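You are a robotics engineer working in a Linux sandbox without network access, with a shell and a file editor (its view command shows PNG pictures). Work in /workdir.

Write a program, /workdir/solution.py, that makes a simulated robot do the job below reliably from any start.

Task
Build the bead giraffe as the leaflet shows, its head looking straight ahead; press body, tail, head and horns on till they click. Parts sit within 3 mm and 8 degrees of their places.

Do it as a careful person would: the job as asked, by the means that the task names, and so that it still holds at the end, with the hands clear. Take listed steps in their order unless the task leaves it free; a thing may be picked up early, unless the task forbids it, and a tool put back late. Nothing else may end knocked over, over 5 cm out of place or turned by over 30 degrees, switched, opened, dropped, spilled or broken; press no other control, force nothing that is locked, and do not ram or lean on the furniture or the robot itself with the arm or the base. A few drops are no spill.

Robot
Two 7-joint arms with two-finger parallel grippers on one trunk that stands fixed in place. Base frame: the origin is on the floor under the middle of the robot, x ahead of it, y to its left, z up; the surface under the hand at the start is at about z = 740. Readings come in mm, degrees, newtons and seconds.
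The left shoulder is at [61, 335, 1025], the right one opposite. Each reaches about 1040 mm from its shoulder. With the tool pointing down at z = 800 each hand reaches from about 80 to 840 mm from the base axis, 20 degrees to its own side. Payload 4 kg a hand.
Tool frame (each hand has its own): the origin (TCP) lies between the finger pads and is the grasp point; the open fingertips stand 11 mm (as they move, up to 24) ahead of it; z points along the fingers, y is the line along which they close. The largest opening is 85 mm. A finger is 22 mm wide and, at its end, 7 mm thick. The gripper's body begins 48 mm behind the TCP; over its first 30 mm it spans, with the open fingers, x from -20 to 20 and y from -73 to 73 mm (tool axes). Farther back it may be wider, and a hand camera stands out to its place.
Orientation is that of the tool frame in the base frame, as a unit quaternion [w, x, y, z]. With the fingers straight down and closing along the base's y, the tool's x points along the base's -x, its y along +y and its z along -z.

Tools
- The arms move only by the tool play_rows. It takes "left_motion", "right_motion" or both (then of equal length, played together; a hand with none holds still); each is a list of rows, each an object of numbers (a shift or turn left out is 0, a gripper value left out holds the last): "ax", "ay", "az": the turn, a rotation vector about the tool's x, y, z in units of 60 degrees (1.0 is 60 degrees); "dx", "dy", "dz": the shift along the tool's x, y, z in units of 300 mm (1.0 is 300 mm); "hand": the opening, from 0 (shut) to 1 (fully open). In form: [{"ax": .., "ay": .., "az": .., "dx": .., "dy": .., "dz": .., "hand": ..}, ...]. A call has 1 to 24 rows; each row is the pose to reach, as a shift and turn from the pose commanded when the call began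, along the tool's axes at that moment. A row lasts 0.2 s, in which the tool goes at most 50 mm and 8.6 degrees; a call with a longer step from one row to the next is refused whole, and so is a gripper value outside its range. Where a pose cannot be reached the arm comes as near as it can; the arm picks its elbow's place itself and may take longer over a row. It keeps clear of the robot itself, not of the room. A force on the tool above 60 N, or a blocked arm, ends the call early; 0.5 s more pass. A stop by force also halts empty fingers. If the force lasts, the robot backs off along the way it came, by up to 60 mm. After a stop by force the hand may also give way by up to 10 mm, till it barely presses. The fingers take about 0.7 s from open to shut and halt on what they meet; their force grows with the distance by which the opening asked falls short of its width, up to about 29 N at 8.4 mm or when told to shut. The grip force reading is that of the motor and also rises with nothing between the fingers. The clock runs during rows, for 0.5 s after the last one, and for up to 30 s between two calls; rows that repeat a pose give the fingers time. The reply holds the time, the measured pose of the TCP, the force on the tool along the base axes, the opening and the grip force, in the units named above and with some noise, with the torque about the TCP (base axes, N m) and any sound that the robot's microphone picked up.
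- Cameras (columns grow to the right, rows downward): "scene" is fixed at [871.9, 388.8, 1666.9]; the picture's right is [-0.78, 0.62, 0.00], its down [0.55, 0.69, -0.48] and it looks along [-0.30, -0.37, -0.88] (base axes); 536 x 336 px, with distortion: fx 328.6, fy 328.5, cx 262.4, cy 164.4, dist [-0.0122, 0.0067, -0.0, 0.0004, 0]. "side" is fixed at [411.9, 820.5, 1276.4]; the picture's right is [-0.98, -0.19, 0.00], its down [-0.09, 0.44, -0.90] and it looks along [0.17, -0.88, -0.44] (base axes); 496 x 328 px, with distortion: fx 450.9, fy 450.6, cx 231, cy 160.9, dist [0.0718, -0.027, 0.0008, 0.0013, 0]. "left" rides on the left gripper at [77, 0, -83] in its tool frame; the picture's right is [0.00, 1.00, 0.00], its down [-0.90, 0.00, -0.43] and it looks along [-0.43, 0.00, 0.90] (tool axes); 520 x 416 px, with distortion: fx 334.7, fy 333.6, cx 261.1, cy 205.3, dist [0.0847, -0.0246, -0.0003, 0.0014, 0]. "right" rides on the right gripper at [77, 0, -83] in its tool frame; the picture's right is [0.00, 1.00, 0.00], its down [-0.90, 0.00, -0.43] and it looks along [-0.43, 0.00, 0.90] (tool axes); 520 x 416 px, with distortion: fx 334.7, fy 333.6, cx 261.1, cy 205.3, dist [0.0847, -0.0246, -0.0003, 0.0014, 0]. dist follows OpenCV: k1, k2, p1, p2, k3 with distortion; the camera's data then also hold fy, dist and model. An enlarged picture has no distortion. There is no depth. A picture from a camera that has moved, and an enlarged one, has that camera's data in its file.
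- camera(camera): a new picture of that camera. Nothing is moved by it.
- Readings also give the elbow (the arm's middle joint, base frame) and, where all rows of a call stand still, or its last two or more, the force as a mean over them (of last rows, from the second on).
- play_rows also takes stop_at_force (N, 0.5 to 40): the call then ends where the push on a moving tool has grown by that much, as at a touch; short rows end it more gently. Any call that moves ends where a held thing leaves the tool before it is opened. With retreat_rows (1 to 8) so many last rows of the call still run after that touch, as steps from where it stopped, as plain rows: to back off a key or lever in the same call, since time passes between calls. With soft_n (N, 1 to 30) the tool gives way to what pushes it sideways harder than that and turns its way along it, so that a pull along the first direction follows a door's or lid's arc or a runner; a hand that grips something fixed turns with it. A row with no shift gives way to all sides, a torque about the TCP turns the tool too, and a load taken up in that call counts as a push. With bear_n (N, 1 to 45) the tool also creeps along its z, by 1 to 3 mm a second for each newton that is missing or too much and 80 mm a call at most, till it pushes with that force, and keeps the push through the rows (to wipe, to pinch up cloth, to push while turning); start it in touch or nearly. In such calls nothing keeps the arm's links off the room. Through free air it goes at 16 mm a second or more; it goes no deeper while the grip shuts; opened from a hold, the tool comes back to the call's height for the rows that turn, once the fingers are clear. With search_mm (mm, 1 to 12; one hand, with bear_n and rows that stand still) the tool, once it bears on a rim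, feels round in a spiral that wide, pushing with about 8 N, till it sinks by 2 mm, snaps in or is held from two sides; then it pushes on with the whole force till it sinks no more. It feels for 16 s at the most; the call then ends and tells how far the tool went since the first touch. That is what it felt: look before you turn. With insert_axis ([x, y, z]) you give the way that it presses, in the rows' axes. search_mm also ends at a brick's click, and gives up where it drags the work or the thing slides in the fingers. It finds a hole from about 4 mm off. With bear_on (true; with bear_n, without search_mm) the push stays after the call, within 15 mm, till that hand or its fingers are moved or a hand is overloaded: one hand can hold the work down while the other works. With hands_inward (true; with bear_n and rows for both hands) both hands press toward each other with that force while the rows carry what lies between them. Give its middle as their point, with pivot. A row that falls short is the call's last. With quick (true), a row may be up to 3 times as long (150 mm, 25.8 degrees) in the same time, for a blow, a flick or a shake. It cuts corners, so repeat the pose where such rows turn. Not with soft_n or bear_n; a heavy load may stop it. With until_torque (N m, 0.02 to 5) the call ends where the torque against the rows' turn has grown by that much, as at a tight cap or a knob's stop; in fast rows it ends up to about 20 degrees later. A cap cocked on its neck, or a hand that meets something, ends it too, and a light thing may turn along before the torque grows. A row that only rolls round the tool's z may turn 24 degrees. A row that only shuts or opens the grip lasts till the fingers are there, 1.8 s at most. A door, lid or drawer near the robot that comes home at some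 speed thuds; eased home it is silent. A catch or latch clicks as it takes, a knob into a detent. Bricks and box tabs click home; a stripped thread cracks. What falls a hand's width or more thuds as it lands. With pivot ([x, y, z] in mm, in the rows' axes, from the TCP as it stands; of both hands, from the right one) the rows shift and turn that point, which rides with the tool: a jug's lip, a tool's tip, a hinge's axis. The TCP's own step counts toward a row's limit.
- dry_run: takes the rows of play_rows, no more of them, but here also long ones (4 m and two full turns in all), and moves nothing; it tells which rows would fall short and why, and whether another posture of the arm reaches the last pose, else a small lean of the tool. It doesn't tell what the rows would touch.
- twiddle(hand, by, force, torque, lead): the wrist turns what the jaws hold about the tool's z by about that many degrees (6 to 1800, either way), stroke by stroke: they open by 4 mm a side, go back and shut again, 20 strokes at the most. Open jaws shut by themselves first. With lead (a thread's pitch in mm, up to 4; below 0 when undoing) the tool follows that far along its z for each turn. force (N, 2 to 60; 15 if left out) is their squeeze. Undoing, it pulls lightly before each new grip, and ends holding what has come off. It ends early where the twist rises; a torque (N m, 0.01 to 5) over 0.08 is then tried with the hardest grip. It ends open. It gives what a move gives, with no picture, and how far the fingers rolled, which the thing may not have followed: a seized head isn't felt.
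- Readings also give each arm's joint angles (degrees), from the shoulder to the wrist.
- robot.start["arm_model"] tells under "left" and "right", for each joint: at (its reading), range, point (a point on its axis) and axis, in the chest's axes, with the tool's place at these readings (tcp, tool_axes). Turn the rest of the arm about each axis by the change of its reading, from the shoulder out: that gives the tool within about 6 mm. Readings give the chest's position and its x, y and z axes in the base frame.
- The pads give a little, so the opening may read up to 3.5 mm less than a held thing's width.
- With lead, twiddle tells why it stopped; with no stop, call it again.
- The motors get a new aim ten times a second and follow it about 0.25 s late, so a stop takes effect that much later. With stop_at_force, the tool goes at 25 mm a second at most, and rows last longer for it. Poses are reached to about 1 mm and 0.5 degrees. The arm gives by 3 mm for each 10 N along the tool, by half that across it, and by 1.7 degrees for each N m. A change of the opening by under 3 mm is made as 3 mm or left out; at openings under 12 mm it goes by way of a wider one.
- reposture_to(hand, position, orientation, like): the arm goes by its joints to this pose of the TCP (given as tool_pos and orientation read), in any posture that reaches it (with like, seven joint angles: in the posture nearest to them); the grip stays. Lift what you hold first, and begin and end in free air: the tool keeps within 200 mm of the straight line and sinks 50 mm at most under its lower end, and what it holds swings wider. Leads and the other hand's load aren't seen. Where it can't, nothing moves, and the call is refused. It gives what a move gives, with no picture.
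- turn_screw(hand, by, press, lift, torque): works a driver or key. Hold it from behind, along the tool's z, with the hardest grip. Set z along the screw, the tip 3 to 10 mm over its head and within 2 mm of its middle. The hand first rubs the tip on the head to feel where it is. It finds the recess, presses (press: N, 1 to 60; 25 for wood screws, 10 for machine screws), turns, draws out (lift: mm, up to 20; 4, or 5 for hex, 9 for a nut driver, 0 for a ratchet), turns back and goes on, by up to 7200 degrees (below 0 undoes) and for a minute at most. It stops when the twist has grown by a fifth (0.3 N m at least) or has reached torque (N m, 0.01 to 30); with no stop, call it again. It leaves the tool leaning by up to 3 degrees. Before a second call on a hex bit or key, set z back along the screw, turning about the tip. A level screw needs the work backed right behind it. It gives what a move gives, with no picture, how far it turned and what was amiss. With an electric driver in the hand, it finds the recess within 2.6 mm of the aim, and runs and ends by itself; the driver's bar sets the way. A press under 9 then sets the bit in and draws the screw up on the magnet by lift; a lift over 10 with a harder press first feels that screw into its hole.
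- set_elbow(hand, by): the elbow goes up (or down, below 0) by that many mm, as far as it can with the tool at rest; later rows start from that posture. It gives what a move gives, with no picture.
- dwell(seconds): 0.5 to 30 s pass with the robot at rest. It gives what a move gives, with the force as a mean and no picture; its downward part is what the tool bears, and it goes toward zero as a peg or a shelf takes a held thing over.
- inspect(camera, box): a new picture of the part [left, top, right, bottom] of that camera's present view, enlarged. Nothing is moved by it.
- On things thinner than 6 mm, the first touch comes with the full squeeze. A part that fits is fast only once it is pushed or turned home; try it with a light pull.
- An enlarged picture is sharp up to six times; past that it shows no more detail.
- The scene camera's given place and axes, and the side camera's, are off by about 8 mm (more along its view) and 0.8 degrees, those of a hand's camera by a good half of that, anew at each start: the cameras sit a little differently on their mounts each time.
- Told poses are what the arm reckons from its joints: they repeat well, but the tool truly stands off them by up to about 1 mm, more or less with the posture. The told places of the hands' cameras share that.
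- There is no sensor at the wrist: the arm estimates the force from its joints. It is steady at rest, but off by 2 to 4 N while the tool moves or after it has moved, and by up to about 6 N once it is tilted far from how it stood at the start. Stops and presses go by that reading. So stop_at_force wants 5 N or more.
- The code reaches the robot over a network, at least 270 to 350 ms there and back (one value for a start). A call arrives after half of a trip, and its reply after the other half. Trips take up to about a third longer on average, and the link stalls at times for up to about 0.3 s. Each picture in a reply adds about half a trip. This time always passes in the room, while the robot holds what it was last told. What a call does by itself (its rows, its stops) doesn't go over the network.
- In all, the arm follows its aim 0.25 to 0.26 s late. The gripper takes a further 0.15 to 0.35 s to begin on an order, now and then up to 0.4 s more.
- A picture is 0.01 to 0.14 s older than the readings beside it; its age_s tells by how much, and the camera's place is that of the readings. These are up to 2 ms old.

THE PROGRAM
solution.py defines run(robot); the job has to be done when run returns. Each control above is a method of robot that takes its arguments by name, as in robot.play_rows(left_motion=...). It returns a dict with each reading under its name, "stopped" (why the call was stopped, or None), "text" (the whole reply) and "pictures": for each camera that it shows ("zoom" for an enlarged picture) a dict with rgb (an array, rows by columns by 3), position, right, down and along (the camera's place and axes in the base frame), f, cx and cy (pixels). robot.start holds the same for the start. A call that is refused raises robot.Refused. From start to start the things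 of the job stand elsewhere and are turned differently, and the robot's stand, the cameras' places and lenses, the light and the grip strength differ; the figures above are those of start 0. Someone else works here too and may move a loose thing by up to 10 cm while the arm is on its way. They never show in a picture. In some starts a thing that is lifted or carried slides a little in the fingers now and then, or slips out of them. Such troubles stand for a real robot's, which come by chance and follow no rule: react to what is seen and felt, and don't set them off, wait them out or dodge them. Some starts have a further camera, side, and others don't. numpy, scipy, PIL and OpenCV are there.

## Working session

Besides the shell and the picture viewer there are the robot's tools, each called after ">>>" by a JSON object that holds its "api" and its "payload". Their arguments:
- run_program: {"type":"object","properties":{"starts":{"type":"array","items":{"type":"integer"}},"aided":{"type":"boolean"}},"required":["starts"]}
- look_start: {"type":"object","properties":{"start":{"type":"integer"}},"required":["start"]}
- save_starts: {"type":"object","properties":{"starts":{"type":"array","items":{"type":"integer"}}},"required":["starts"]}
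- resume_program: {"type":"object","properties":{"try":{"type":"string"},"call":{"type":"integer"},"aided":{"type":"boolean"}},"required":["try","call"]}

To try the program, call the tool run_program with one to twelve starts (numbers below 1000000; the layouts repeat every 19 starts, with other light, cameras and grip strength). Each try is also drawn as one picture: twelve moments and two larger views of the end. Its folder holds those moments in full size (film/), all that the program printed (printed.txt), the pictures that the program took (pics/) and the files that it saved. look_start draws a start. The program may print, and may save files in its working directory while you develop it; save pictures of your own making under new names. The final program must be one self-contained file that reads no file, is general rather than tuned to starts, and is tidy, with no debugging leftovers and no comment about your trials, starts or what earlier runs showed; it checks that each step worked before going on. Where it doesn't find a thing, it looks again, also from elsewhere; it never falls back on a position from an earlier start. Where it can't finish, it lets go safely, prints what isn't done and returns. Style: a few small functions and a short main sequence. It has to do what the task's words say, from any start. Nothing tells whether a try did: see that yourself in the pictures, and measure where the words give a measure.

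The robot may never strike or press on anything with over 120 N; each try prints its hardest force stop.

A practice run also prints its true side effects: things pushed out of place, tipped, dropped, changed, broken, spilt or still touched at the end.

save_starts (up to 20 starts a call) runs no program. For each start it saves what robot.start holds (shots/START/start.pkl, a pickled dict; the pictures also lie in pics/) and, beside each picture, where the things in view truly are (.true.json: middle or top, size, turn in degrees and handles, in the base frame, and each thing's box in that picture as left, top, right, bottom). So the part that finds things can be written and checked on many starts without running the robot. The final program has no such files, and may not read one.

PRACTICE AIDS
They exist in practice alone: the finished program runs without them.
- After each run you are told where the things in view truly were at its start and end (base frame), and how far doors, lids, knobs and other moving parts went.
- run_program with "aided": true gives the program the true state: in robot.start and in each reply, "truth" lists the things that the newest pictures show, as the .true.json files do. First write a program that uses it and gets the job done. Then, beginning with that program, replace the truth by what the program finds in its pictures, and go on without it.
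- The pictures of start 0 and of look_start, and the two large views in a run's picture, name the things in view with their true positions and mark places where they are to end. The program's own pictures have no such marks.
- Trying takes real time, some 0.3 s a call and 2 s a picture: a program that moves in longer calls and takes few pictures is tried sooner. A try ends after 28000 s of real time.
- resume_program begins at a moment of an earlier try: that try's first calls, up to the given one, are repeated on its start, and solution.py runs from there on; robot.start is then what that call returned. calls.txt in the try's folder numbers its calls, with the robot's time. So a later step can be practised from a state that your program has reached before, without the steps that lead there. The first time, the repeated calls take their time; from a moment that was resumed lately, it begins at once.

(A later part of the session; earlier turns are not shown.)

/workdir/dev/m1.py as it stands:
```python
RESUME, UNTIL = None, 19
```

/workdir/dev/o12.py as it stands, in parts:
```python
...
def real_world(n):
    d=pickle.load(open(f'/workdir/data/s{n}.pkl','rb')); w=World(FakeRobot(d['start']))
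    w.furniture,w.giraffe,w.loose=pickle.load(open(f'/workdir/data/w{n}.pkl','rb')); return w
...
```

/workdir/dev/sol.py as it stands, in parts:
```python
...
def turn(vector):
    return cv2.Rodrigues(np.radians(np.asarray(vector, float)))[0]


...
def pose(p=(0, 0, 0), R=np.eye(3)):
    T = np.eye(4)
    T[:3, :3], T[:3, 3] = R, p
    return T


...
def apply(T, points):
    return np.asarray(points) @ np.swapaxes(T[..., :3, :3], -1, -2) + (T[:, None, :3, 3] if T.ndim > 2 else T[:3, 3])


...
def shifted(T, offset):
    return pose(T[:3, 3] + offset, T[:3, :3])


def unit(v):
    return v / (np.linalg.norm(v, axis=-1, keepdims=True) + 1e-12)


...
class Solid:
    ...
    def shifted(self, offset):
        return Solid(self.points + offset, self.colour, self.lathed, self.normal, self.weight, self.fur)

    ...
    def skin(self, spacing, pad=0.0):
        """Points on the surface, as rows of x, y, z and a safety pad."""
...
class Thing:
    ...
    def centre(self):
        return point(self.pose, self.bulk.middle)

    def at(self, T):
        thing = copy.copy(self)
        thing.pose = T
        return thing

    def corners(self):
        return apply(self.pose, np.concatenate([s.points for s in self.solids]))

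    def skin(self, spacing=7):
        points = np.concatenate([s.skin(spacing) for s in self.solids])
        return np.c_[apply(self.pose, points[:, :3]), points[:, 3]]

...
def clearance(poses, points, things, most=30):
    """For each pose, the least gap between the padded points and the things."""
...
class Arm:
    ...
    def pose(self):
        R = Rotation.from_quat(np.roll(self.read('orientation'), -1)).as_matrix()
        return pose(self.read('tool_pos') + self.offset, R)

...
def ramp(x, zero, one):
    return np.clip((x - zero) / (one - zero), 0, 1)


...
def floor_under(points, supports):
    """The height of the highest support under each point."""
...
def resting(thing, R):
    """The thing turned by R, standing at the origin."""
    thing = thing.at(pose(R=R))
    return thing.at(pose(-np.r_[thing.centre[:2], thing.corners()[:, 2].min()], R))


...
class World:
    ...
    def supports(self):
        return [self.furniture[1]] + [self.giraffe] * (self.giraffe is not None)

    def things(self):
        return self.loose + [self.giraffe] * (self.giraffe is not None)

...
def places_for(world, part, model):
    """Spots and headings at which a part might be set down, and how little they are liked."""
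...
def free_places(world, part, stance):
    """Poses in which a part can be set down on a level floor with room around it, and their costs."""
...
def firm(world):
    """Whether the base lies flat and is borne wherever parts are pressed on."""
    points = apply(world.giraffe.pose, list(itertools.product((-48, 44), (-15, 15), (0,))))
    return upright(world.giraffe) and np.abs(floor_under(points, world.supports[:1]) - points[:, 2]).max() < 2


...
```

```bash
cd /workdir; grep -h "held thing left\|slipped\|has slid" runs/0[34]*/log.txt | cut -c1-170 | sort | uniq | head -80; grep -l "on the floor" runs/*/printed.txt 2>/dev/null
```

```text
262 t482 build>mount>feel l 13 [384.8  93.4 833.5] F [-1.3  1.5  1. ] o 5.9 J-4,49,-64,110,53,58,4 stopped in row 7 (left hand): the held thing left the tool; the command
262 t482 mount>slide_on>feel l 13 [383.9  92.4 837.6] F [-0.6  0.4  0.6] o 5.9 J-3,48,-64,110,53,58,4 stopped in row 6 (left hand): the held thing left the tool; the comm
289 t536 mount>slide_on>feel r 12 [596.6 -60.4 816.5] F [-1.3 -1.1  0.9] o 5.9 J-1,76,-81,67,74,88,85 stopped in row 12 (right hand): the held thing left the tool; the co
313 t558 engage>approach>travel l 20 [598.4  25.3 921.3] F [-3.2  0.6  1.1] o 0.0 J9,61,-63,54,51,88,66 heard: thud|stopped in row 16 (left hand): the held thing left the
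436 t794 approach>visit>travel l 7 [551.7 127.5 817.4] F [-2.8 -1.   0.7] o 0.0 J-12,74,-84,85,74,85,119 stopped in row 7 (left hand): the held thing left the tool; the c
798 t1619 engage>approach>travel r 20 [ 656.6 -266.   941.2] F [-3.8 -1.2 -1.8] o 0.0 J-13,51,-49,61,39,80,-70 stopped in row 7 (right hand): the held thing left the tool
862 t1759 approach>visit>travel r 20 [ 513.9 -381.2  831.4] F [-2.2 -1.2 -1.9] o 0.0 J-12,31,-5,112,1,28,-6 stopped in row 12 (right hand): the held thing left the tool; 
906 t1740 engage>approach>travel r 20 [ 330.9  -18.3 1049.2] F [-3.9 -0.1 -3.1] o 0.0 J-36,70,-91,107,3,49,42 heard: thud|stopped in row 20 (right hand): the held thing l
TROUBLE the hoof slipped
TROUBLE the horn slipped
TROUBLE the leg slipped
TROUBLE the yellow has slid in the fingers
```

View /workdir/runs/044_start60/film.png

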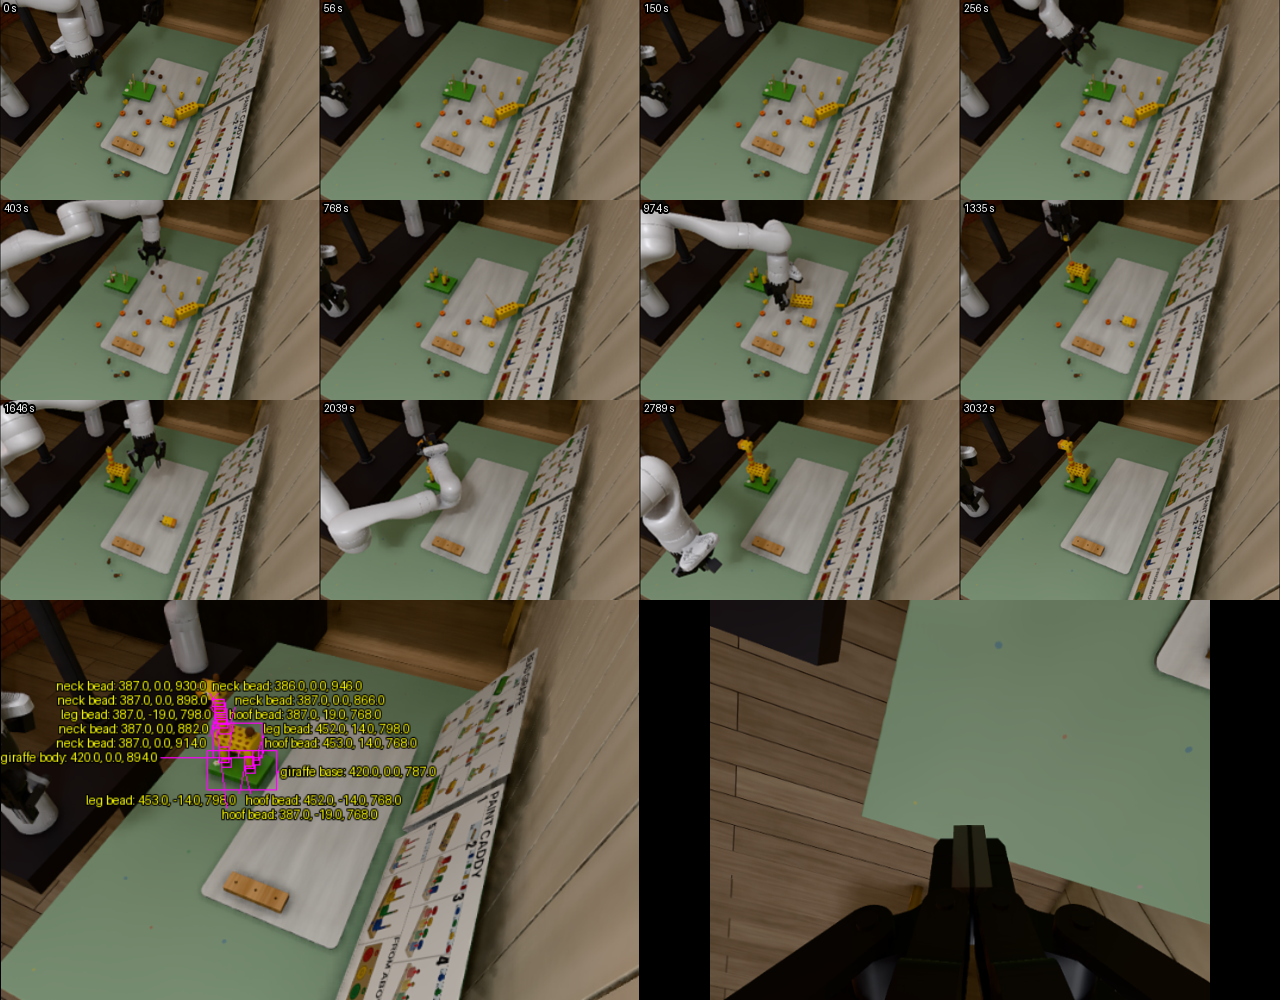

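```bash
cd /workdir; cat src/50_search.py; cat runs/044_start60/printed.txt | tail; sed -n 895,912p runs/044_start60/calls.txt | cut -c1-250
```

```text
# ---------------------------------------------------------------- finding things

TABLE, MAT, MAT_SIZE = 740.0, 746.0, np.array([300.0, 600.0])
CELL = 3.0
AREA = np.array([(230, -720), (1000, 720)])

# The ways a part can rest: a turn that lays it on a side, and the headings worth trying.
ROUND, HALF = range(0, 360, 15), range(0, 180, 30)
SIDES = [0 * X, 90 * X, -90 * X, 90 * Y, -90 * Y, 180 * X]
RESTS = {'body': [(side, ROUND) for side in SIDES[:5]], 'head': [(side, ROUND) for side in SIDES],
         'block': [(0 * X, ROUND[:12])], 'horn': [(90 * Y, ROUND[::2])], 'tail': [(78 * Y, ROUND[::2])],
         'leg': [(0 * X, [0]), (90 * Y, ROUND[:12]), (30 * Y, [-30, 0, 30]), (55 * Y, [-30, 0, 30])],
         **dict.fromkeys(('hoof', 'orange', 'yellow'), [(0 * X, [0]), (90 * Y, HALF)])}


def floor_under(points, supports):
    """The height of the highest support under each point."""
    heights = np.full(points.shape[:-1], TABLE)
    for support in supports:
        local = apply(inverse(support.pose), points[..., :2] @ np.eye(2, 3) + support.centre[2] * Z)
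        heights[support.bulk.distance(local) < -1] = support.centre[2] + support.bulk.half[2]
    return heights


def resting(thing, R):
    """The thing turned by R, standing at the origin."""
    thing = thing.at(pose(R=R))
    return thing.at(pose(-np.r_[thing.centre[:2], thing.corners()[:, 2].min()], R))


def settle(thing, supports, most=3.0):
    """The thing as it must rest on a support, if it was seen about so."""
    R, half = thing.pose[:3, :3], thing.bulk.half
    lying = thing.bulk.lathed and abs(R[2, 2]) < 0.5
    up = unit(Z - R[:, 2] * R[2, 2]) if lying else max((*R.T, *-R.T), key=lambda axis: axis[2])
    if thing.kind not in PEGS and angle(up, Z) < (125 / half.max() if lying or not thing.bulk.lathed else 12):
        thing = thing.at(moved(thing.pose, np.r_[0, 0, 0, swing(up, Z)], thing.centre))
    gap = gap_under(thing, supports)
    return thing.at(shifted(thing.pose, -gap * Z)) if abs(gap) < most else thing


def gap_under(thing, supports):
    points = thing.corners() if thing.kind in PEGS else apply(thing.pose, thing.bulk.skin(3)[:, :3])
    return (points[:, 2] - floor_under(points, supports)).min()


def top_views(views, colours, area, height, known=()):
    """For each cell of a level grid, the share of the views that show each colour there, known things left out."""
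    shape = ((area[1] - area[0]) / CELL).astype(int)
    total = np.zeros((*shape, len(colours) + 1), np.float32)
    for view in views:
        free = 1 - view.cover([view.fingers, *known], height)
        images = np.dstack([view.channels[colour] * free for colour in colours] + [255 * free])
        total += view.ground(images, np.r_[area[0], height], CELL, shape)
    return np.moveaxis(total[..., :-1] / np.maximum(total[..., -1:], 300), -1, 0)


def top_view(views, colour, height):
    return top_views(views, [colour], AREA, height)[0]


class Footprints:
    """A top view of the parts that are not known yet, each cut a little above what it rests on."""

    def __init__(self, views, area, known, supports, furniture):
        cells = area[0] + CELL * np.moveaxis(np.indices(((area[1] - area[0]) / CELL).astype(int)), 0, -1)
        floors = floor_under(cells, supports)
        self.places = np.dstack([cells, floors])
        ground = furniture[0].distance(self.places - 50 * Z) < -12
        for leaflet in furniture[2:]:
            ground &= leaflet.distance(self.places + 8 * Z) > 0
        self.filled = ground * sum((floors == floor) * ramp(top_views(views, (WARM, YELLOW, RED), area, floor + 8, known), 0.5, 0.9)
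                                   for floor in np.unique(floors))

    def spots(self):
        """The middles of the filled patches, the fullest first."""
        blurred = ndimage.gaussian_filter(self.filled[WARM], 1.5) + 1e-6 * self.places.sum(-1)
        peaks = (blurred > 0.2) & (blurred == ndimage.maximum_filter(blurred, 7))
        return self.places[peaks][np.argsort(-blurred[peaks])]

    def guess(self, kind, R, allowed):
        """How well a kind of thing, turned by R, fills the plan at best, and the thing put there."""
        thing = resting(Thing(kind, pose()), R)
        n = int(thing.bulk.half.max() / CELL) + 7
        gap = thing.distance(np.dstack([*(np.indices((2 * n + 1,) * 2) - n) * CELL, np.full((2 * n + 1,) * 2, 8)]))
        inside, around = gap < 0.5, (gap > 3) & (gap < 8)
        inside, around = inside / inside.sum(), around / around.sum()
        response = (cv2.filter2D(self.filled[WARM], -1, 0.5 * inside - 0.7 * around, borderType=cv2.BORDER_CONSTANT)
                    + cv2.filter2D(self.filled[thing.bulk.colour], -1, 0.5 * inside, borderType=cv2.BORDER_CONSTANT))[allowed]
        return response.max(), thing.at(shifted(thing.pose, self.places[allowed][response.argmax()]))

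    def guesses(self, kinds, spot, radius):
        """Likely poses of these kinds of things near a spot."""
        allowed, found = np.linalg.norm(self.places[..., :2] - spot[:2], axis=-1) < radius, []
        for kind in kinds:
            for side, headings in RESTS[kind]:
                tried = [self.guess(kind, turn(heading * Z) @ turn(side), allowed) for heading in headings]
                found += sorted(tried, key=lambda pair: -pair[0])[:6]
        least = max(0.6 * max(score for score, _ in found), 0.08)
        return [thing for score, thing in found if score > least]


def recognise(guesses, views, others, supports):
    """The guess that the views confirm best once it is fitted to them."""
    def judged(thing, count, reaches):
        seen = best_views(views, thing.centre, count)
        thing = fit(thing, seen, reaches)
        near = [other for other in others if other.distance(thing.centre) < 100]
        thing.score = match(thing, seen, near) * ramp(abs(gap_under(thing, supports)), 12, 2) * (len(seen) > 1)
        return thing

    rough = [judged(thing, 4, (5, 4, 3, 2) if thing.kind in SMALL else (12, *COARSE, 2)) for thing in guesses]
    fine = [judged(thing, 7, FINE) for thing in sorted(rough, key=lambda thing: -thing.score)[:4]]
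    return max(fine, key=lambda thing: thing.score, default=None)


def fullest(image, size):
    """Where a window of a size holds most of a top view."""
    share = cv2.blur(image, tuple(int(s / CELL) for s in size[::-1]), borderType=cv2.BORDER_CONSTANT)
    return AREA[0] + CELL * np.array(np.unravel_index(share.argmax(), share.shape))


def find_base(views, shape):
    middle = np.r_[fullest(top_view(views, GREEN, MAT + 15), (135, 135)), MAT - 2]
    seen = best_views(views, middle + 20 * Z, 6)
    if len(seen) < 2:
        raise Trouble('the base is not in sight')
    bases = [Thing('base', pose(middle, turn(yaw * Z)), shape) for yaw in range(0, 360, 30)]
    bases = [fit(base, seen, (20, 15, 12, *COARSE), (20, 20, 0.2, 0.2, 0.2, 20)) for base in bases]
    return max(bases, key=lambda base: sum(match(fit(base, [view], COARSE[2:]), [view]) for view in seen))


def find_furniture(views):
    """Table, mat and the two leaflets, as solids."""
    grey, green, corner = top_view(views, GREY, TABLE + 4), top_view(views, PALE, TABLE + 4), AREA[0]
    rough, grey = fullest(grey - 3 * green, MAT_SIZE), grey - green > 0.5
    table, mat = (corner + CELL * np.argwhere(ndimage.binary_opening(mask, iterations=3)) for mask in (green > 0.7, grey))
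    middle, _, yaw = cv2.minAreaRect(np.float32(mat[(np.abs(mat - rough) < MAT_SIZE / 2 + 14).all(1)]))
    things = [Thing('table', pose(), [box((*table.min(0), 600), (1300, table[:, 1].max(), TABLE))]),
              Thing('mat', pose((*middle, 0), turn(((yaw + 45) % 90 - 45) * Z)), [box((*-MAT_SIZE / 2, 700), (*MAT_SIZE / 2, MAT))])]
    edge = middle[0] + MAT_SIZE[0] / 2
    first = int((edge + 12 - corner[0]) / CELL)
    feet = corner[0] + CELL * (first - 0.5 + grey[first:].argmax(0))
    across = corner[1] + CELL * np.arange(grey.shape[1]) - middle[1]
    for side in (-1, 1):
        use = grey[first:].any(0) & (np.abs(across * side - 230) < 230)
        foot, slant = least_squares(lambda p: np.r_[p[0] + p[1] * across[use] - feet[use], p[1]],
                                    (np.median(np.r_[feet[use], edge + 30]), 0), loss='cauchy', f_scale=2).x
        low, high = sorted((0, 520 * side))
        T = pose((foot, middle[1], TABLE), turn(-np.degrees(slant) * Z) @ turn(-62 * Y))
        things.append(Thing('leaflet', T, [box((0, low, -200), (420, high, 0))]))
    return things


Not done: no horn is in sight; Not done: not put on: horn
895 1714.4 s play_rows
896 1714.7 s inspect
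897 1716.9 s play_rows
898 1719.6 s play_rows
899 1721.6 s play_rows
900 1723.8 s play_rows
901 1724.2 s dry_run
902 1729.0 s play_rows
903 1730.4 s play_rows
904 1730.8 s dry_run
905 1735.6 s play_rows
906 1740.2 s play_rows
907 1741.6 s play_rows
908 1742.0 s dry_run
909 1746.8 s play_rows
910 1749.0 s play_rows
911 1749.4 s inspect
912 1750.0 s dry_run
```

```bash
cd /workdir; cat dev/all.sh; cat dev/o12.py; ls dev data | head -120; cat dev/h.py
```

```text
# usage: all.sh script.py
python3 $1 0 1 2 3 4 5 6 7 8 9 > /tmp/a.txt 2>&1 & python3 $1 10 11 12 13 14 15 16 17 18 > /tmp/b.txt 2>&1; wait; cat /tmp/a.txt /tmp/b.txt | tr -s ' ' | tr -d "'" | cut -c1-520
from off import *
class FakeRobot:
    def __init__(s,start): s.start=start
def real_world(n):
    d=pickle.load(open(f'/workdir/data/s{n}.pkl','rb')); w=World(FakeRobot(d['start']))
    w.furniture,w.giraffe,w.loose=pickle.load(open(f'/workdir/data/w{n}.pkl','rb')); return w
def desc(m):
    if not m or not m.arm: return 'NONE'
    G=m.grip.pose; mid=point(G,[0,0,fingertip(m.grip.width)])
    return f"{m.arm.side[0]} c{m.cost:.1f} w{m.grip.width:.0f} lean{angle(m.take[:3,2],-Z):.0f}/{angle(m.put[:3,2],-Z):.0f} b{angle(point(G,m.arm.mount[:3,3]),Z):.0f}"
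if __name__=='__main__':
  for n in map(int,sys.argv[1:]):
    w=real_world(n); out=[]; t0=time.time(); V=len(sys.argv)==2
    if not firm(w):
        m=plan_shift(w,w.giraffe); out.append('base '+desc(m))
        if m: g=w.giraffe.at(m.put@inverse(m.grip.pose)); out[-1]+=f' by {np.linalg.norm(g.centre-w.giraffe.centre):.0f} {angle(g.pose[:3,0],w.giraffe.pose[:3,0]):.0f}'; w.giraffe=g
    import sol; sol.log=print
    def fake_shift(world,m):
        out.append(f'SHIFT {m.part.kind} {desc(m)}'); world.remove(m.part); world.add(m.part.at(m.put@inverse(m.grip.pose)))
    sol.shift=fake_shift
    for step in steps(w):
        t=time.time()
        try:
            m=next_move(w,step); w.remove(m.part)
            if V or m.cost>3: out.append(f'{step.kind} {desc(m)} t{time.time()-t:.0f}')
        except Trouble as e: out.append('TROUBLE '+str(e))
        w.record(w.built+[step])
    print(n,'t%.0f'%(time.time()-t0),*out,sep='\n' if V else ' | ')
data:
c0.pkl
c1.pkl
c10.pkl
c11.pkl
c12.pkl
c13.pkl
c14.pkl
c15.pkl
c16.pkl
c17.pkl
c18.pkl
c2.pkl
c3.pkl
c4.pkl
c5.pkl
c6.pkl
c7.pkl
c8.pkl
c9.pkl
s0.pkl
s1.pkl
s10.pkl
s11.pkl
s12.pkl
s13.pkl
s14.pkl
s15.pkl
s16.pkl
s17.pkl
s18.pkl
s2.pkl
s3.pkl
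s4.pkl
s5.pkl
s6.pkl
s7.pkl
s8.pkl
s9.pkl
w0.pkl
w1.pkl
w10.pkl
w11.pkl
w12.pkl
w13.pkl
w14.pkl
w15.pkl
w16.pkl
w17.pkl
w18.pkl
w2.pkl
w3.pkl
w4.pkl
w5.pkl
w6.pkl
w7.pkl
w8.pkl
w9.pkl

dev:
D0.pkl
__pycache__
all.sh
build.py
cal0.py
ck.sh
dl.py
e.py
e30.py
e31.py
e32.py
ed.py
el.py
el2.py
fin.sh
h.py
hand_view.py
hd.py
inhand.py
ld.py
lg.sh
lib0.py
m.py
m1.py
m2.py
m3.py
meas.py
mk.sh
mont.py
o1.py
o10.py
o11.py
o12.py
o13.py
o14.py
o15.py
o16.py
o17.py
o18.py
o19.py
o2.py
o21.py
o22.py
o23.py
o24.py
o3.py
o4.py
o5.py
o6.py
o7.py
o8.py
o9.py
off.py
p0.py
r72.py
sm.sh
sol.py
t1.py
t2.py
t_common.py
import pickle, sys, time, os, traceback
np.set_printoptions(precision=1, suppress=True, linewidth=200)
cv2.setNumThreads(1)
LOG = None
def log(*a):
    global LOG
    LOG = LOG or open('log.txt', 'w')
    print(*a, file=LOG, flush=True)
class Proxy:
    def __init__(s, robot, n=0):
        s.robot, s.n, s.start, s.Refused, s.last = robot, n, robot.start, robot.Refused, robot.start
    def __getattr__(s, name):
        def f(**k):
            st = [x.name for x in traceback.extract_stack()[:-1] if x.name not in ('call', 'follow', 'picture', '<listcomp>', '<genexpr>', 'spied')]
            st = st[st.index('run') + 1:] if 'run' in st else st
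            try: r = getattr(s.robot, name)(**k)
            except s.Refused as e:
                s.n += 1; log(s.n, 'REFUSED', name, '>'.join(st[-3:]), e); raise
            s.n += 1
            if name == 'play_rows':
                side = 'left' if 'left_motion' in k else 'right'
                extra = [l for l in r['text'].split('\n') if l and not l.startswith(('time', 'left_', 'right_', 'chest', 'truth', 'left joints', 'right joints'))]
                log(s.n, 't%.0f' % r['time'], '>'.join(st[-3:]), side[0], len(k[side + '_motion']), np.array(r[side + '_tool_pos']), 'F', np.array(r[side + '_contact_force']), 'o', r[side + '_opening'], 'J' + ','.join('%.0f' % q for q in r[side + '_joint angles']), '|'.join(e for e in extra if not e.startswith('stops so far'))[:260])
                s.last = r
            elif name == 'dry_run':
                if 'fall short' in r['text']: log(s.n, 'dry', '>'.join(st[-3:]), r['text'][:200].replace('\n', ' '))
            else: log(s.n, name, '>'.join(st[-3:]), r['text'][:0])
            if r.get('truth'): s.truth = r['truth']
            return r
        return f
def pack(t):
    if t is None: return None
    return (t.kind, t.pose, t.score, None if t.shape is SHAPES.get(t.kind) else [(s.points, s.colour, s.lathed, s.normal, s.weight, s.fur) for s in t.shape])
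def unpack(d):
    if d is None: return None
    t = Thing(d[0], d[1], d[3] and [Solid(*s) for s in d[3]]); t.score = d[2]; return t
ARM_KEYS = 'offset aim readings mount lens correction white source tried width'.split()
def save(world, tag):
    n = world.arms[0].robot.n
    d = dict(n=n, tag=tag, furniture=list(map(pack, world.furniture)), giraffe=pack(world.giraffe), loose=list(map(pack, world.loose)),
             built=[STEPS.index(s) for s in world.built], misc={k: getattr(world, k) for k in ('fixed', 'clicked', 'calibrated')}, busy=world.arms.index(world.busy), start={k: v for k, v in START.items() if k != 'truth'},
             arms=[{**{k: getattr(a, k) for k in ARM_KEYS}, 'load': pack(a.load), 'reading': {k: v for k, v in a.reading.items() if k != 'pictures'}} for a in world.arms])
    pickle.dump(d, open(f'cp{n}.pkl', 'wb')); log('CHECKPOINT', n, tag)
def restore(robot, path):
    global START
    d = pickle.load(open(path, 'rb')); START = d['start']
    p = Proxy(robot, d['n']) if robot else Proxy(type('R', (), dict(start=START, Refused=Exception)), d['n'])
    p.start = START; w = World(p)
    w.furniture, w.giraffe, w.loose = list(map(unpack, d['furniture'])), unpack(d['giraffe']), list(map(unpack, d['loose']))
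    w.built = [STEPS[i] for i in d['built']]; w.__dict__.update(d.get('misc', dict(calibrated=True))); w.busy = w.arms[d.get('busy', 1)]
    for a, s in zip(w.arms, d['arms']):
        a.__dict__.update(s); a.load = unpack(s['load'])
    return w
def fresh(robot):
    global START
    START = robot.start
    return World(Proxy(robot))
def tilt(t): return angle(t.pose[:3, 2], Z)
def yaw(t): return np.degrees(np.arctan2(t.pose[1, 0], t.pose[0, 0]))
def show(t): return f'{t.kind}{t.centre} y{yaw(t):.1f} t{tilt(t):.1f} s{t.score:.2f}'
def desc(m):
    if not m or not m.arm: return 'NONE'
    G = m.grip.pose; mid = point(G, [0, 0, fingertip(m.grip.width)])
    return f"{m.arm.side[0]} c{m.cost:.1f} w{m.grip.width:.0f} tip{mid} lean{angle(m.take[:3,2],-Z):.0f}/{angle(m.put[:3,2],-Z):.0f} b{angle(point(G,m.arm.mount[:3,3]),Z):.0f} {show(m.part)}"
def overlay(view, things, others=(), name=''):
    im = np.clip(view.rgb * 1.3 / view.arm.white, 0, 255).astype(np.uint8)
    for t in things:
        E = edges_of(t, view, 1.5, others)
        for p, o, s, w in zip(view.project(E.place)[0], E.offset, E.strength, E.weight):
            if w > 0: cv2.circle(im, (int(round(p[0])), int(round(p[1]))), 1, (0, 0, 255) if s > .3 and abs(o) < .6 else (255, 0, 255), -1)
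    os.makedirs('ov', exist_ok=True)
    cv2.imwrite(f'ov/{view.n:04d}{name}.jpg', im[..., ::-1])
_picture = Arm.picture
def picture(self, box):
    v = _picture(self, box); v.n = self.robot.n; return v
Arm.picture = picture
_fit = fit
def fit(thing, views, reaches, *a, **k):
    t = _fit(thing, views, reaches, *a, **k)
    caller = sys._getframe(1).f_code.co_name
    if len(views) == 1 and caller not in ('judged', '<lambda>', '<genexpr>', '<listcomp>', 'find_base'):
        others = k.get('others', a[2] if len(a) > 2 else ())
        d = inverse(thing.pose) @ t.pose
        log('  fit', caller, show(t), 'moved', (t.centre - thing.centre).round(2), turn_of(t.pose[:3, :3] @ thing.pose[:3, :3].T), 'match %.2f' % match(t, views, others))
        overlay(views[0], [t], others)
    return t
def spy(name, after=None):
    f = globals()[name]
    def spied(*a, **k):
        t = time.process_time(); r = f(*a, **k)
        if after: log('  ' + name, 'cpu%.0f' % (time.process_time() - t), after(r, *a))
        return r
    globals()[name] = spied
spy('plan_mount', lambda r, *a: desc(r))
spy('plan_shift', lambda r, *a: desc(r))
def report(world):
    log('giraffe', show(world.giraffe), 'missing', dict(world.missing()))
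    for t in world.loose: log('   ', show(t))
    for a in world.arms: log(a.side, a.offset, a.correction[:3, 3], turn_of(a.correction[:3, :3]).round(2))
_persist = persist
def persist(world, task, *a):
    if task is build and a[0] in world.built: return None
    if task is prepare and world.built: return None
    if task is build and len(world.built) >= UNTIL: return Trouble('stop')
    r = _persist(world, task, *a)
    if task in (build, prepare) and world.giraffe: save(world, f'{len(world.built)} {a[0].kind if a else "prepared"}')
    return r
_take_stock = World.take_stock
def take_stock(self, views):
    _take_stock(self, views); report(self); save(self, 'looked')
World.take_stock = take_stock
_look_closer = World.look_closer
def look_closer(self, place, size=130):
    before = list(self.loose); _look_closer(self, place, size)
    log('CLOSER', place, size, 'out', [show(t) for t in before if t not in self.loose], 'in', [show(t) for t in self.loose if t not in before])
World.look_closer = look_closer
def run(robot):
    t0 = time.time()
    world = restore(robot, RESUME) if RESUME else fresh(robot)
    try:
        faults = [*assemble(world), persist(world, withdraw)]
        print('; '.join(f'Not done: {fault}' for fault in faults if fault) or 'The giraffe is built.')
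    except Exception:
        log(traceback.format_exc()); print(traceback.format_exc()[-300:])
    import resource
    log('END real', round(time.time() - t0), 'cpu', round(time.process_time()), 'MB', resource.getrusage(0).ru_maxrss // 1000)
def true_of(arm, t):
    c = point(t.pose, [0, 0, 72.5]) if t.kind == 'body' else t.centre
    near = [x for x in getattr(arm.robot, '__dict__', {}).get('truth', []) if np.linalg.norm(np.array(x['centre']) - c) < 15]
    return near and (np.array(near[0]['centre']) - c, near[0]['tilt'], near[0]['yaw'])
_zoom = Arm.zoom
def zoom(self, target, size):
    self.last = _zoom(self, target, size); return self.last
Arm.zoom = zoom
_sight_load = sight_load
def sight_load(world, arm, step):
    before = arm.load
    try: _sight_load(world, arm, step)
    finally:
        v = arm.last; H = arm.pose; ax = np.c_[np.cross(H[:3, 1], Z), H[:3, 1], Z]
        mouth = (np.subtract(step.mates, step.seat) - step.entry * Z).mean(0)
        tb, ta = true_of(arm, before.at(H @ before.pose)), true_of(arm, arm.held(H))
        log('LOAD', step.kind, v.n, 'mouth', ((point(H @ arm.load.pose, mouth) - point(H @ before.pose, mouth)) @ ax).round(1),
            'turn', (turn_of((H @ arm.load.pose)[:3, :3] @ (H @ before.pose)[:3, :3].T) @ ax).round(1), 'm %.2f' % match(arm.held(H), [v]),
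            *(('true-before', tb[0] @ ax, 'after', ta[0] @ ax, 'tilt', tb[1], 'est %.1f' % tilt(arm.held(H))) if tb and ta else ()))
        os.makedirs('dump', exist_ok=True)
        pickle.dump(dict(rgb=v.rgb, told=v.told, f=v.f, centre=v.centre, H=H, opening=arm.opening, white=arm.white, correction=arm.correction, offset=arm.offset, before=pack(before), after=pack(arm.load),
                         giraffe=pack(world.giraffe), step=STEPS.index(step), truth=tb), open(f'dump/{v.n:04d}.pkl', 'wb'))
```

```bash
cd /workdir; for d in runs/0[34]*; do n=${d##*start}; l=$((n%19)); b=$(grep -h -m1 "plan_shift.* base\[" $d/log.txt 2>/dev/null | cut -c1-120); [ -n "$b" ] && echo "$d L$l $b"; done
```

```text
runs/039_start39 L1   plan_shift cpu1 r c0.9 w34 tip[-33.    0.   40.5] lean5/0 b37 base[ 435.9 -129.1  754.1] y-85.4 t4.5 s0.00
runs/039_start41 L3   plan_shift cpu1 r c2.1 w34 tip[-33.    0.   40.5] lean0/0 b17 base[531.6 -15.  756. ] y-174.3 t0.0 s0.00
runs/039_start42 L4   plan_shift cpu1 l c1.0 w44 tip[33.   0.  40.5] lean2/0 b17 base[463.1  97.4 753.9] y36.1 t2.4 s0.00
runs/041_start43 L5   plan_shift cpu0 l c0.5 w34 tip[-33.    0.   40.5] lean4/0 b37 base[416.8  73.3 753.4] y90.6 t3.9 s0.00
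runs/042_start49 L11   plan_shift cpu1 l c1.4 w34 tip[-33.    0.   40.5] lean3/0 b16 base[490.   46.  755.1] y-13.9 t3.2 s0.00
runs/042_start50 L12   plan_shift cpu1 r c1.4 w34 tip[-33.    0.   40.5] lean3/0 b17 base[486.4 -86.5 754.7] y-156.3 t3.2 s0.00
runs/043_start69 L12   plan_shift cpu1 r c1.4 w34 tip[-33.    0.   40.5] lean3/0 b16 base[487.  -86.1 754.8] y-156.2 t3.3 s0.00
runs/044_start58 L1   plan_shift cpu1 r c0.9 w44 tip[33.   0.  40.5] lean5/0 b17 base[ 435.5 -128.9  754.2] y-85.3 t4.5 s0.00
runs/044_start60 L3   plan_shift cpu1 r c2.2 w34 tip[-33.    0.   40.5] lean0/0 b17 base[532.2 -15.7 756. ] y-174.0 t0.0 s0.00
```

```bash
cd /workdir/dev; cat off.py | head -30; cat > o25.py <<'EOF'
from o12 import *
import sol
for n in map(int,sys.argv[1:]):
    w=real_world(n); g=w.giraffe
    mat=w.furniture[1].centre[:2]; edge=w.furniture[0].corners()[:,0].min()
    line=f'{n} edge {edge:.0f} mat {mat.round()} base {g.centre[:2].round()} yaw {np.degrees(np.arctan2(g.pose[1,0],g.pose[0,0])):.0f}'
    if not firm(w):
        model=resting(g,turn(0*X))
        poses,costs=places_for(w,g,model)
        rim=apply(poses, model.skin(25)[:, :3]*(1,1,0)+6*unit(model.skin(25)[:, :3]*(1,1,0)))
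        level=(np.abs(floor_under(rim,w.supports[:1])-poses[:,2:3,3])<2).all(1)&(poses[:,2,3]>743)
        P=poses[level]@shifted(model.pose,1.5*Z); C=costs[level]
        others=[t for t in w.things() if t is not g]+w.furniture[2:]
        gaps=clearance(P,g.at(pose()).skin(22),others,45)
        tot=C+np.where(gaps>8,2*ramp(gaps,45,5)**2,np.inf)
        i=tot.argmin(); line+=f' | mat best {P[i,:2,3]} gap {gaps[i]:.0f} cost {tot[i]:.1f} maxgap {gaps.max():.0f}'
        p,c=free_places(w,g,0*X); line+=f' | now {p[0,:2,3]} cost {c[0]:.1f}'
    print(line)
EOF
cd /workdir; python3 dev/build.py h.py m1.py >/dev/null; cd dev; bash all.sh o25.py
```

```text
import os; os.environ['OMP_NUM_THREADS']=os.environ['OPENBLAS_NUM_THREADS']='1'
import pickle,sys,time; sys.path.insert(0,'/workdir/dev')
from mont import *
from sol import *
cv2.setNumThreads(1)
np.set_printoptions(precision=2,suppress=True,linewidth=200)
class A:
    def __init__(s): s.correction=np.eye(4); s.white=np.ones(3); s.opening=85; s.offset=np.zeros(3); s.pose=pose()
    fingers=Arm.fingers
MOUNT=pose((77,0,-83),np.array([[0,1,0],[-.902,0,-.432],[-.432,0,.902]]).T)
def load(n):
    d=pickle.load(open(f'/workdir/data/s{n}.pkl','rb')); arms={'left':A(),'right':A()}; V={}
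    for t,s,c in d['log']:
        arms[s].pose=camera_pose(c)@inverse(MOUNT); V.setdefault((t,s),[]).append(View(c,arms[s]))
    for s,a in arms.items():
        a.white=white_of(V['survey',s])
        for v in V['survey',s]+V['cal',s]: v.develop()
    return d,arms,V
def draw(view,things,gain=1.4,reach=1.5,others=()):
    im=np.clip(view.rgb*gain/view.arm.white,0,255).astype(np.uint8)
    for t in things:
        E=edges_of(t,view,reach,others)
        for p,o,s,w in zip(view.project(E.place)[0],E.offset,E.strength,E.weight):
            if w>0: im[int(round(p[1])),int(round(p[0]))]=(0,0,255) if s>0 and abs(o)<.6 else (255,0,255)
    return im
def tilt(t): return angle(t.pose[:3,2],Z)
def yaw(t): return np.degrees(np.arctan2(t.pose[1,0],t.pose[0,0]))
def world(n):
    d,arms,V=load(n); S=V['survey','left']+V['survey','right']
    for s,c in pickle.load(open(f'/workdir/data/c{n}.pkl','rb')).items(): arms[s].correction,arms[s].offset=c
0 edge 240 mat [610. -46.] base [535. -45.] yaw -90
1 edge 240 mat [612. -96.] base [ 436. -129.] yaw -86 | mat best [640. 140.] gap 30 cost 7.8 maxgap 33 | now [ 400. -120.] cost 0.8
2 edge 249 mat [662. -45.] base [585. -44.] yaw -90
3 edge 246 mat [660. -45.] base [532. -15.] yaw -174 | mat best [620. -60.] gap 11 cost 3.9 maxgap 36 | now [420. 0.] cost 2.0
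4 edge 243 mat [660. 104.] base [463. 98.] yaw 37 | mat best [620. -40.] gap 10 cost 5.1 maxgap 17 | now [420. 100.] cost 0.9
5 edge 240 mat [610. -94.] base [416. 73.] yaw 90 | mat best [600. 120.] gap 16 cost 4.2 maxgap 35 | now [400. 80.] cost 0.4
6 edge 297 mat [710. -46.] base [634. -45.] yaw -90
7 edge 246 mat [660. 4.] base [584. 5.] yaw -90
8 edge 246 mat [660. -94.] base [585. -95.] yaw -90
9 edge 240 mat [610. 104.] base [535. 105.] yaw -90
10 edge 297 mat [710. 56.] base [616. 46.] yaw 21
11 edge 246 mat [660. 6.] base [489. 47.] yaw -13 | mat best [580. 40.] gap 14 cost 4.4 maxgap 22 | now [420. 40.] cost 1.3
12 edge 246 mat [658. -45.] base [486. -86.] yaw -156 | mat best [ 620. -160.] gap 20 cost 3.5 maxgap 45 | now [ 420. -100.] cost 1.4
13 edge 240 mat [610. 105.] base [550. 87.] yaw 50
14 edge 240 mat [610. -94.] base [535. -95.] yaw -90
15 edge 246 mat [660. 4.] base [585. 6.] yaw -90
16 edge 240 mat [610. 4.] base [530. -61.] yaw 92
17 edge 246 mat [660. -45.] base [585. -45.] yaw -90
18 edge 246 mat [660. -46.] base [585. -45.] yaw -89
```

```bash
cd /workdir; for f in runs/0[234]*/log.txt; do grep -A1 "held thing left" $f | tr '\n' ' ' | sed "s#^#${f:5:12} #; s/F \[[^]]*\]//g; s/J[-0-9,]* //g; s/the held thing left the tool[^T]*//g" | grep . | cut -c1-300; done; echo; grep -c . runs/04*/log.txt | wc -l
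```

```text
023_start11/ 1715 t2786 shift>pick>glide r 7 [782.2  26.2 810.6]  o 0.0 stopped in row 7 (right hand): TROUBLE the body slipped 
025_start22/ 407 t817 mount>engage>travel r 20 [586.  -77.5 887. ]  o 43.7 stopped in row 7 (right hand): TROUBLE the body slipped -- 697 t1406 mount>engage>travel r 20 [ 459.5 -140.9 1038.4]  o 0.0 heard: thud|stopped in row 17 (right hand): TROUBLE the horn slipped 
025_start23/ 251 t440 mount>engage>travel l 20 [543.1 266.2 894.4]  o 0.0 heard: thud|stopped in row 12 (left hand): TROUBLE the hoof slipped 
025_start30/ 194 t366 mount>engage>travel r 12 [448.7  12.7 893.7]  o 0.0 stopped in row 12 (right hand): TROUBLE the hoof slipped 
028_start21/ 1130 t2042 survey>visit>travel r 8 [ 678.8 -200.9  999.5]  o 0.0 heard: thud|stopped in row 5 (right hand): TROUBLE the right arm was stopped: stopped in row 5 (right hand): 
028_start27/ 191 t331 engage>approach>travel r 20 [614.5 130.3 891.3]  o 0.0 stopped in row 5 (right hand): TROUBLE the hoof slipped -- 474 t890 shift>set_down>travel l 20 [689.5   0.9 838.3]  o 0.0 stopped in row 8 (left hand): TROUBLE the body slipped -- 498 t938 shift>set_down>travel l 20 [718.3 
028_start29/ 707 t1363 mount>pick>glide l 7 [ 516.1 -178.   794.9]  o 0.0 stopped in row 7 (left hand): TROUBLE the head slipped 
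029_start33/ 281 t522 engage>approach>travel r 20 [518.5 -61.6 903.4]  o 0.0 heard: thud|stopped in row 19 (right hand): TROUBLE the hoof slipped 
039_start42/ 262 t482 build>mount>feel l 13 [384.8  93.4 833.5]  o 5.9 stopped in row 7 (left hand): TROUBLE the hoof slipped 
040_start42/ 262 t482 mount>slide_on>feel l 13 [383.9  92.4 837.6]  o 5.9 stopped in row 6 (left hand): 
041_start46/ 289 t536 mount>slide_on>feel r 12 [596.6 -60.4 816.5]  o 5.9 stopped in row 12 (right hand): TROUBLE the horn slipped -- 862 t1759 approach>visit>travel r 20 [ 513.9 -381.2  831.4]  o 0.0 stopped in row 12 (right hand): TROUBLE the horn slipped 
043_start73/ 313 t558 engage>approach>travel l 20 [598.4  25.3 921.3]  o 0.0 heard: thud|stopped in row 16 (left hand): TROUBLE the leg slipped -- 436 t794 approach>visit>travel l 7 [551.7 127.5 817.4]  o 0.0 stopped in row 7 (left hand): TROUBLE the leg slipped 
044_start60/ 906 t1740 engage>approach>travel r 20 [ 330.9  -18.3 1049.2]  o 0.0 heard: thud|stopped in row 20 (right hand): TROUBLE the horn slipped 

25
```

```bash
cd /workdir; sed -n 880,935p runs/044_start60/log.txt | cut -c1-330; grep -h " dry " runs/044_start58/log.txt | cut -c1-300; cat src/10_geometry.py
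```

```text
  fit fitted leg[482.3  23.8 906.3] y150.3 t35.5 s0.82 moved [ 0.4 -0.2 -0. ] [0.3 0.3 0.1] match 0.47
  fit fitted leg[481.9  23.2 906.3] y150.4 t36.6 s0.82 moved [ 0.1 -0.7 -0. ] [ 0.3  0.5 -0. ] match 0.11
  fit fitted leg[487.8  20.8 906.3] y150.3 t0.5 s0.82 moved [-2.7  1.8  0. ] [-0.3 -0.4 -0. ] match 0.85
  fit fitted leg[488.7  20.2 906.3] y150.3 t7.5 s0.82 moved [-1.8  1.2  0. ] [-0.4 -0.4 -0. ] match 0.66
  fit fitted leg[488.8  20.2 906.3] y150.3 t6.2 s0.82 moved [-1.7  1.2  0. ] [-0.3 -0.8 -0. ] match 0.57
  fit fitted leg[489.5  19.6 906.3] y150.3 t14.7 s0.82 moved [-1.1  0.6  0. ] [0.1 0.3 0. ] match 0.52
  fit fitted leg[491.2  18.8 906.3] y150.4 t15.0 s0.82 moved [ 0.7 -0.2 -0. ] [ 0.  -0.1 -0. ] match 0.43
  fit fitted leg[489.8  19.4 906.3] y150.3 t24.4 s0.82 moved [-0.7  0.4  0. ] [0.3 0.5 0. ] match 0.37
  fit fitted leg[491.6  18.8 906.3] y150.4 t22.2 s0.82 moved [ 1.1 -0.2  0. ] [-1.5 -2.4  0. ] match 0.31
  fit fitted leg[489.8  19.5 906.3] y150.3 t36.2 s0.82 moved [-0.7  0.5  0. ] [-0.1 -0.2  0. ] match 0.37
  fit fitted leg[491.2  19.4 906.3] y150.4 t35.6 s0.82 moved [0.7 0.4 0. ] [-0.3 -0.3  0.1] match 0.18
  fit fitted leg[479.4  25.2 906.3] y150.3 t0.7 s0.82 moved [-0.2 -0.   0. ] [-0.3 -0.6 -0. ] match 0.19
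  fit fitted leg[479.9  25.  906.3] y150.3 t7.4 s0.82 moved [ 0.3 -0.1 -0. ] [-0.1 -0.4  0. ] match 0.20
  fit fitted leg[480.9  24.5 906.3] y150.3 t9.2 s0.82 moved [ 1.3 -0.7 -0. ] [ 1.1  1.9 -0. ] match 0.35
  fit fitted leg[480.2  25.  906.3] y150.3 t15.5 s0.82 moved [ 0.6 -0.2 -0. ] [-0.2 -0.6  0. ] match 0.28
  fit fitted leg[479.9  25.4 906.3] y150.4 t14.6 s0.82 moved [0.2 0.2 0. ] [-0.3 -0.3  0. ] match 0.34
  fit fitted leg[480.8  24.7 906.3] y150.3 t25.5 s0.82 moved [ 1.2 -0.5 -0. ] [-0.2 -0.6  0. ] match 0.41
  fit fitted leg[479.7  25.2 906.3] y150.4 t24.1 s0.82 moved [0.1 0.  0. ] [-0.5 -0.8  0. ] match 0.32
  fit fitted leg[480.2  25.  906.3] y150.3 t36.1 s0.82 moved [ 0.6 -0.2 -0. ] [ 0.  -0.1  0.1] match 0.39
  fit fitted leg[478.9  25.1 906.3] y150.4 t34.4 s0.82 moved [-0.7 -0.1  0. ] [-0.7 -1.5 -0.1] match 0.07
  fit fitted leg[491.9  18.2 906.3] y150.3 t0.3 s0.82 moved [-0.8  0.4  0. ] [-0.1 -0.3  0. ] match 0.34
  fit fitted leg[491.6  18.4 906.3] y150.3 t7.2 s0.82 moved [-1.1  0.6  0. ] [-0.2 -0.2  0. ] match 0.32
  fit fitted leg[491.5  18.5 906.3] y150.3 t8.4 s0.82 moved [-1.2  0.8  0. ] [ 0.7  1.2 -0. ] match 0.34
  fit fitted leg[492.1  18.  906.3] y150.3 t14.8 s0.82 moved [-0.6  0.2  0. ] [0.1 0.1 0. ] match 0.30
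  fit fitted leg[492.3  18.2 906.3] y150.4 t16.7 s0.82 moved [-0.4  0.4  0. ] [0.8 1.4 0. ] match 0.44
  fit fitted leg[492.5  18.  906.3] y150.3 t24.9 s0.82 moved [-0.2  0.2  0. ] [0.1 0.  0. ] match 0.22
  fit fitted leg[493.9  17.4 906.3] y150.4 t23.1 s0.82 moved [ 1.2 -0.4 -0. ] [-1.1 -1.5  0.1] match 0.41
  fit fitted leg[492.6  18.1 906.3] y150.3 t35.9 s0.82 moved [-0.1  0.4  0. ] [0.  0.1 0. ] match 0.22
  fit fitted leg[493.2  17.9 906.3] y150.4 t35.8 s0.82 moved [0.5 0.2 0. ] [-0.3 -0.2  0.1] match 0.24
  fit fitted leg[486.8  21.4 906.3] y150.3 t0.3 s0.88 moved [ 0.  0. -0.] [-0.  -0.1 -0. ] match 0.89
LOAD leg 393 mouth [-0.7 -0.3  0. ] turn [ 0.   0.3 -0. ] m 0.89
395 t728 line_up>visit>travel l 8 [456.1 -16.2 902. ] F [-0.8  0.  -1.1] o 17.9 J26,56,-36,54,21,95,-24 
396 inspect sight_giraffe>zoom>zoom 
  fit sight_giraffe base[418.1  -0.1 750. ] y-179.6 t0.0 s0.00 moved [ 0.4 -0.5 -0. ] [ 0. -0.  0.] match 0.67
397 inspect sight_giraffe>zoom>zoom 
  fit sight_giraffe base[418.1  -0.2 750. ] y-179.5 t0.0 s0.00 moved [-0.  -0.1 -0. ] [0. 0. 0.] match 0.75
398 t731 slide_on>engage>glide l 2 [456.5 -17.6 899.4] F [ 0.4  0.3 -0.5] o 17.9 J26,57,-35,54,21,96,-24 
399 t733 slide_on>engage>glide l 6 [457.  -16.7 886.6] F [-0.4 -0.4 -1.3] o 17.9 J26,58,-35,55,22,94,-24 
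400 t738 slide_on>engage>feel l 22 [457.1 -17.3 868.4] F [-0.4  0.  -0.6] o 17.9 J26,59,-35,56,22,92,-24 
depth leg (0, 0) 11.0 11.0
401 t740 mount>slide_on>feel l 6 [456.8 -16.8 855.8] F [-1.   0.1  0.4] o 17.9 J26,59,-34,57,22,90,-24 
402 t741 mount>slide_on>glide l 2 [456.9 -16.9 856.3] F [-1.   0.   0.5] o 17.9 J26,59,-34,57,22,90,-24 
403 t743 mount>let_go>grip l 3 [456.9 -16.9 856.3] F [-1.   0.1  0.4] o 28.0 J26,59,-34,57,22,90,-24 
404 t746 build>mount>glide l 8 [456.5 -16.7 904.7] F [-0.7 -1.1 -0.7] o 28.0 J26,57,-36,53,22,96,-24 
405 inspect seen>zoom>zoom 
  fit seen leg[452.6 -14.4 798.5] y-179.5 t0.0 s0.00 moved [ 1.3 -0.5 -0. ] [0. 0. 0.] match 0.87
CHECKPOINT 405 7 leg
  plan_shift cpu15 l c3.2 w18 tip[ 2.8  0.  21. ] lean36/0 b118 leg[830.6  12.3 756.3] y34.8 t68.9 s0.69
  plan_shift cpu1 r c2.2 w6 tip[33.  -5.1 45.9] lean50/40 b59 body[783.4 -57.6 773. ] y-129.8 t90.0 s0.63
406 dry park>travel>in_reach left hand would fall short: row 2 (row 2: joint 6 at its end (1 is at the shoulder); short by 5.0 mm and 0.0 degrees; another posture of the arm reaches the last pose)
407 dry park>travel>in_reach left hand would fall short: row 3, 4 (row 3: joint 6 at its end (1 is at the shoulder); short by 53.0 mm and 0.0 degrees; another posture of the arm reaches the last pose)
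408 dry park>travel>in_reach left hand would fall short: row 3, 4, 5 (row 3: joint 6 at its end (1 is at the shoulder); short by 54.0 mm and 0.0 degrees; no clear posture reaches the last pose from here; it does with the tool tur
TROUBLE the left arm found no way back
410 t768 survey>visit>travel l 20 [366.6 237.1 996.3] F [ 0.8 -1.1 -1. ] o 28.0 J-40,31,-79,103,24,78,68 
411 t771 survey>visit>travel l 10 [329.7 459.9 999.5] F [ 0.3 -1.  -1.4] o 28.0 J-83,52,-113,112,47,93,132 
412 inspect recover>look_again>survey 
126 dry visit>travel>in_reach left hand would fall short: row 11, 12 (row 11: joint 7 at its end (1 is at the shoulder); short by 14.0 mm and 18.0 degrees; another posture of the arm reaches the last pose)
"""Builds the bead giraffe.

Every part is a few convex solids. The hand cameras are calibrated on the giraffe's base, the
parts are found by fitting their outlines to pictures from several sides, and grasps, regrasps
and routes are picked by checking a model of the hand against these solids. Units are mm and
degrees; a pose is a 4 x 4 matrix in the base frame.
"""
import copy
import itertools
import re
from collections import Counter, namedtuple

import cv2
import numpy as np
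from scipy import ndimage
from scipy.optimize import least_squares
from scipy.spatial.transform import Rotation

X, Y, Z = np.eye(3)
DOWN = np.diag([-1.0, 1.0, -1.0])


class Trouble(Exception):
    """Something did not work out. As a rule the table has to be looked at again, first at the given place."""

    def __init__(self, message, place=None, look=True):
        super().__init__(message)
        self.place, self.look = place, look


# ---------------------------------------------------------------- poses

def turn(vector):
    return cv2.Rodrigues(np.radians(np.asarray(vector, float)))[0]


def turn_of(R):
    return Rotation.from_matrix(R).as_rotvec(degrees=True)


def pose(p=(0, 0, 0), R=np.eye(3)):
    T = np.eye(4)
    T[:3, :3], T[:3, 3] = R, p
    return T


def inverse(T):
    return pose(-T[:3, :3].T @ T[:3, 3], T[:3, :3].T)


def apply(T, points):
    return np.asarray(points) @ np.swapaxes(T[..., :3, :3], -1, -2) + (T[:, None, :3, 3] if T.ndim > 2 else T[:3, 3])


def point(T, p):
    return T[:3, :3] @ p + T[:3, 3]


def shifted(T, offset):
    return pose(T[:3, 3] + offset, T[:3, :3])


def unit(v):
    return v / (np.linalg.norm(v, axis=-1, keepdims=True) + 1e-12)


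def angle(a, b):
    return np.degrees(np.arccos(np.clip((unit(a) * unit(b)).sum(-1), -1, 1)))


def swing(a, b):
    """The rotation vector that takes direction a to direction b the shortest way."""
    return unit(np.cross(a, b) + 1e-9 * np.cross(a, [0.3, 0.9, 0.1])) * angle(a, b)


def hand_frame(spin, lean=(0, 0, 0)):
    return turn(lean) @ turn(spin * Z) @ DOWN


def straight(a, b):
    """The straight path from one pose to another, as a function of the share that is gone."""
    way = turn_of(b[:3, :3] @ a[:3, :3].T)
    return lambda share: pose(a[:3, 3] + share * (b - a)[:3, 3], turn(share * way) @ a[:3, :3])


def sampled(path, millimetres, degrees, ease=False):
    """Poses along a path that lie no farther apart than this."""
    shares = np.linspace(0, 1, 13)
    poses = np.array([path(share) for share in shares])
    shifts = np.linalg.norm(np.diff(poses[:, :3, 3], axis=0), axis=1)
    turns = np.linalg.norm(turn_of(poses[1:, :3, :3] @ poses[:-1, :3, :3].transpose(0, 2, 1)), axis=1)
    gone = np.r_[0, np.cumsum(np.maximum(shifts / millimetres, turns / degrees) + 1e-6)]
    steps = np.ones(int(gone[-1]) + 1)
    if ease and gone[-1] > 1:
        steps = np.r_[0.35, 0.7, steps[1:], 0.7, 0.35]
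    return [path(share) for share in np.interp(np.cumsum(steps) / steps.sum() * gone[-1], gone, shares)]
```

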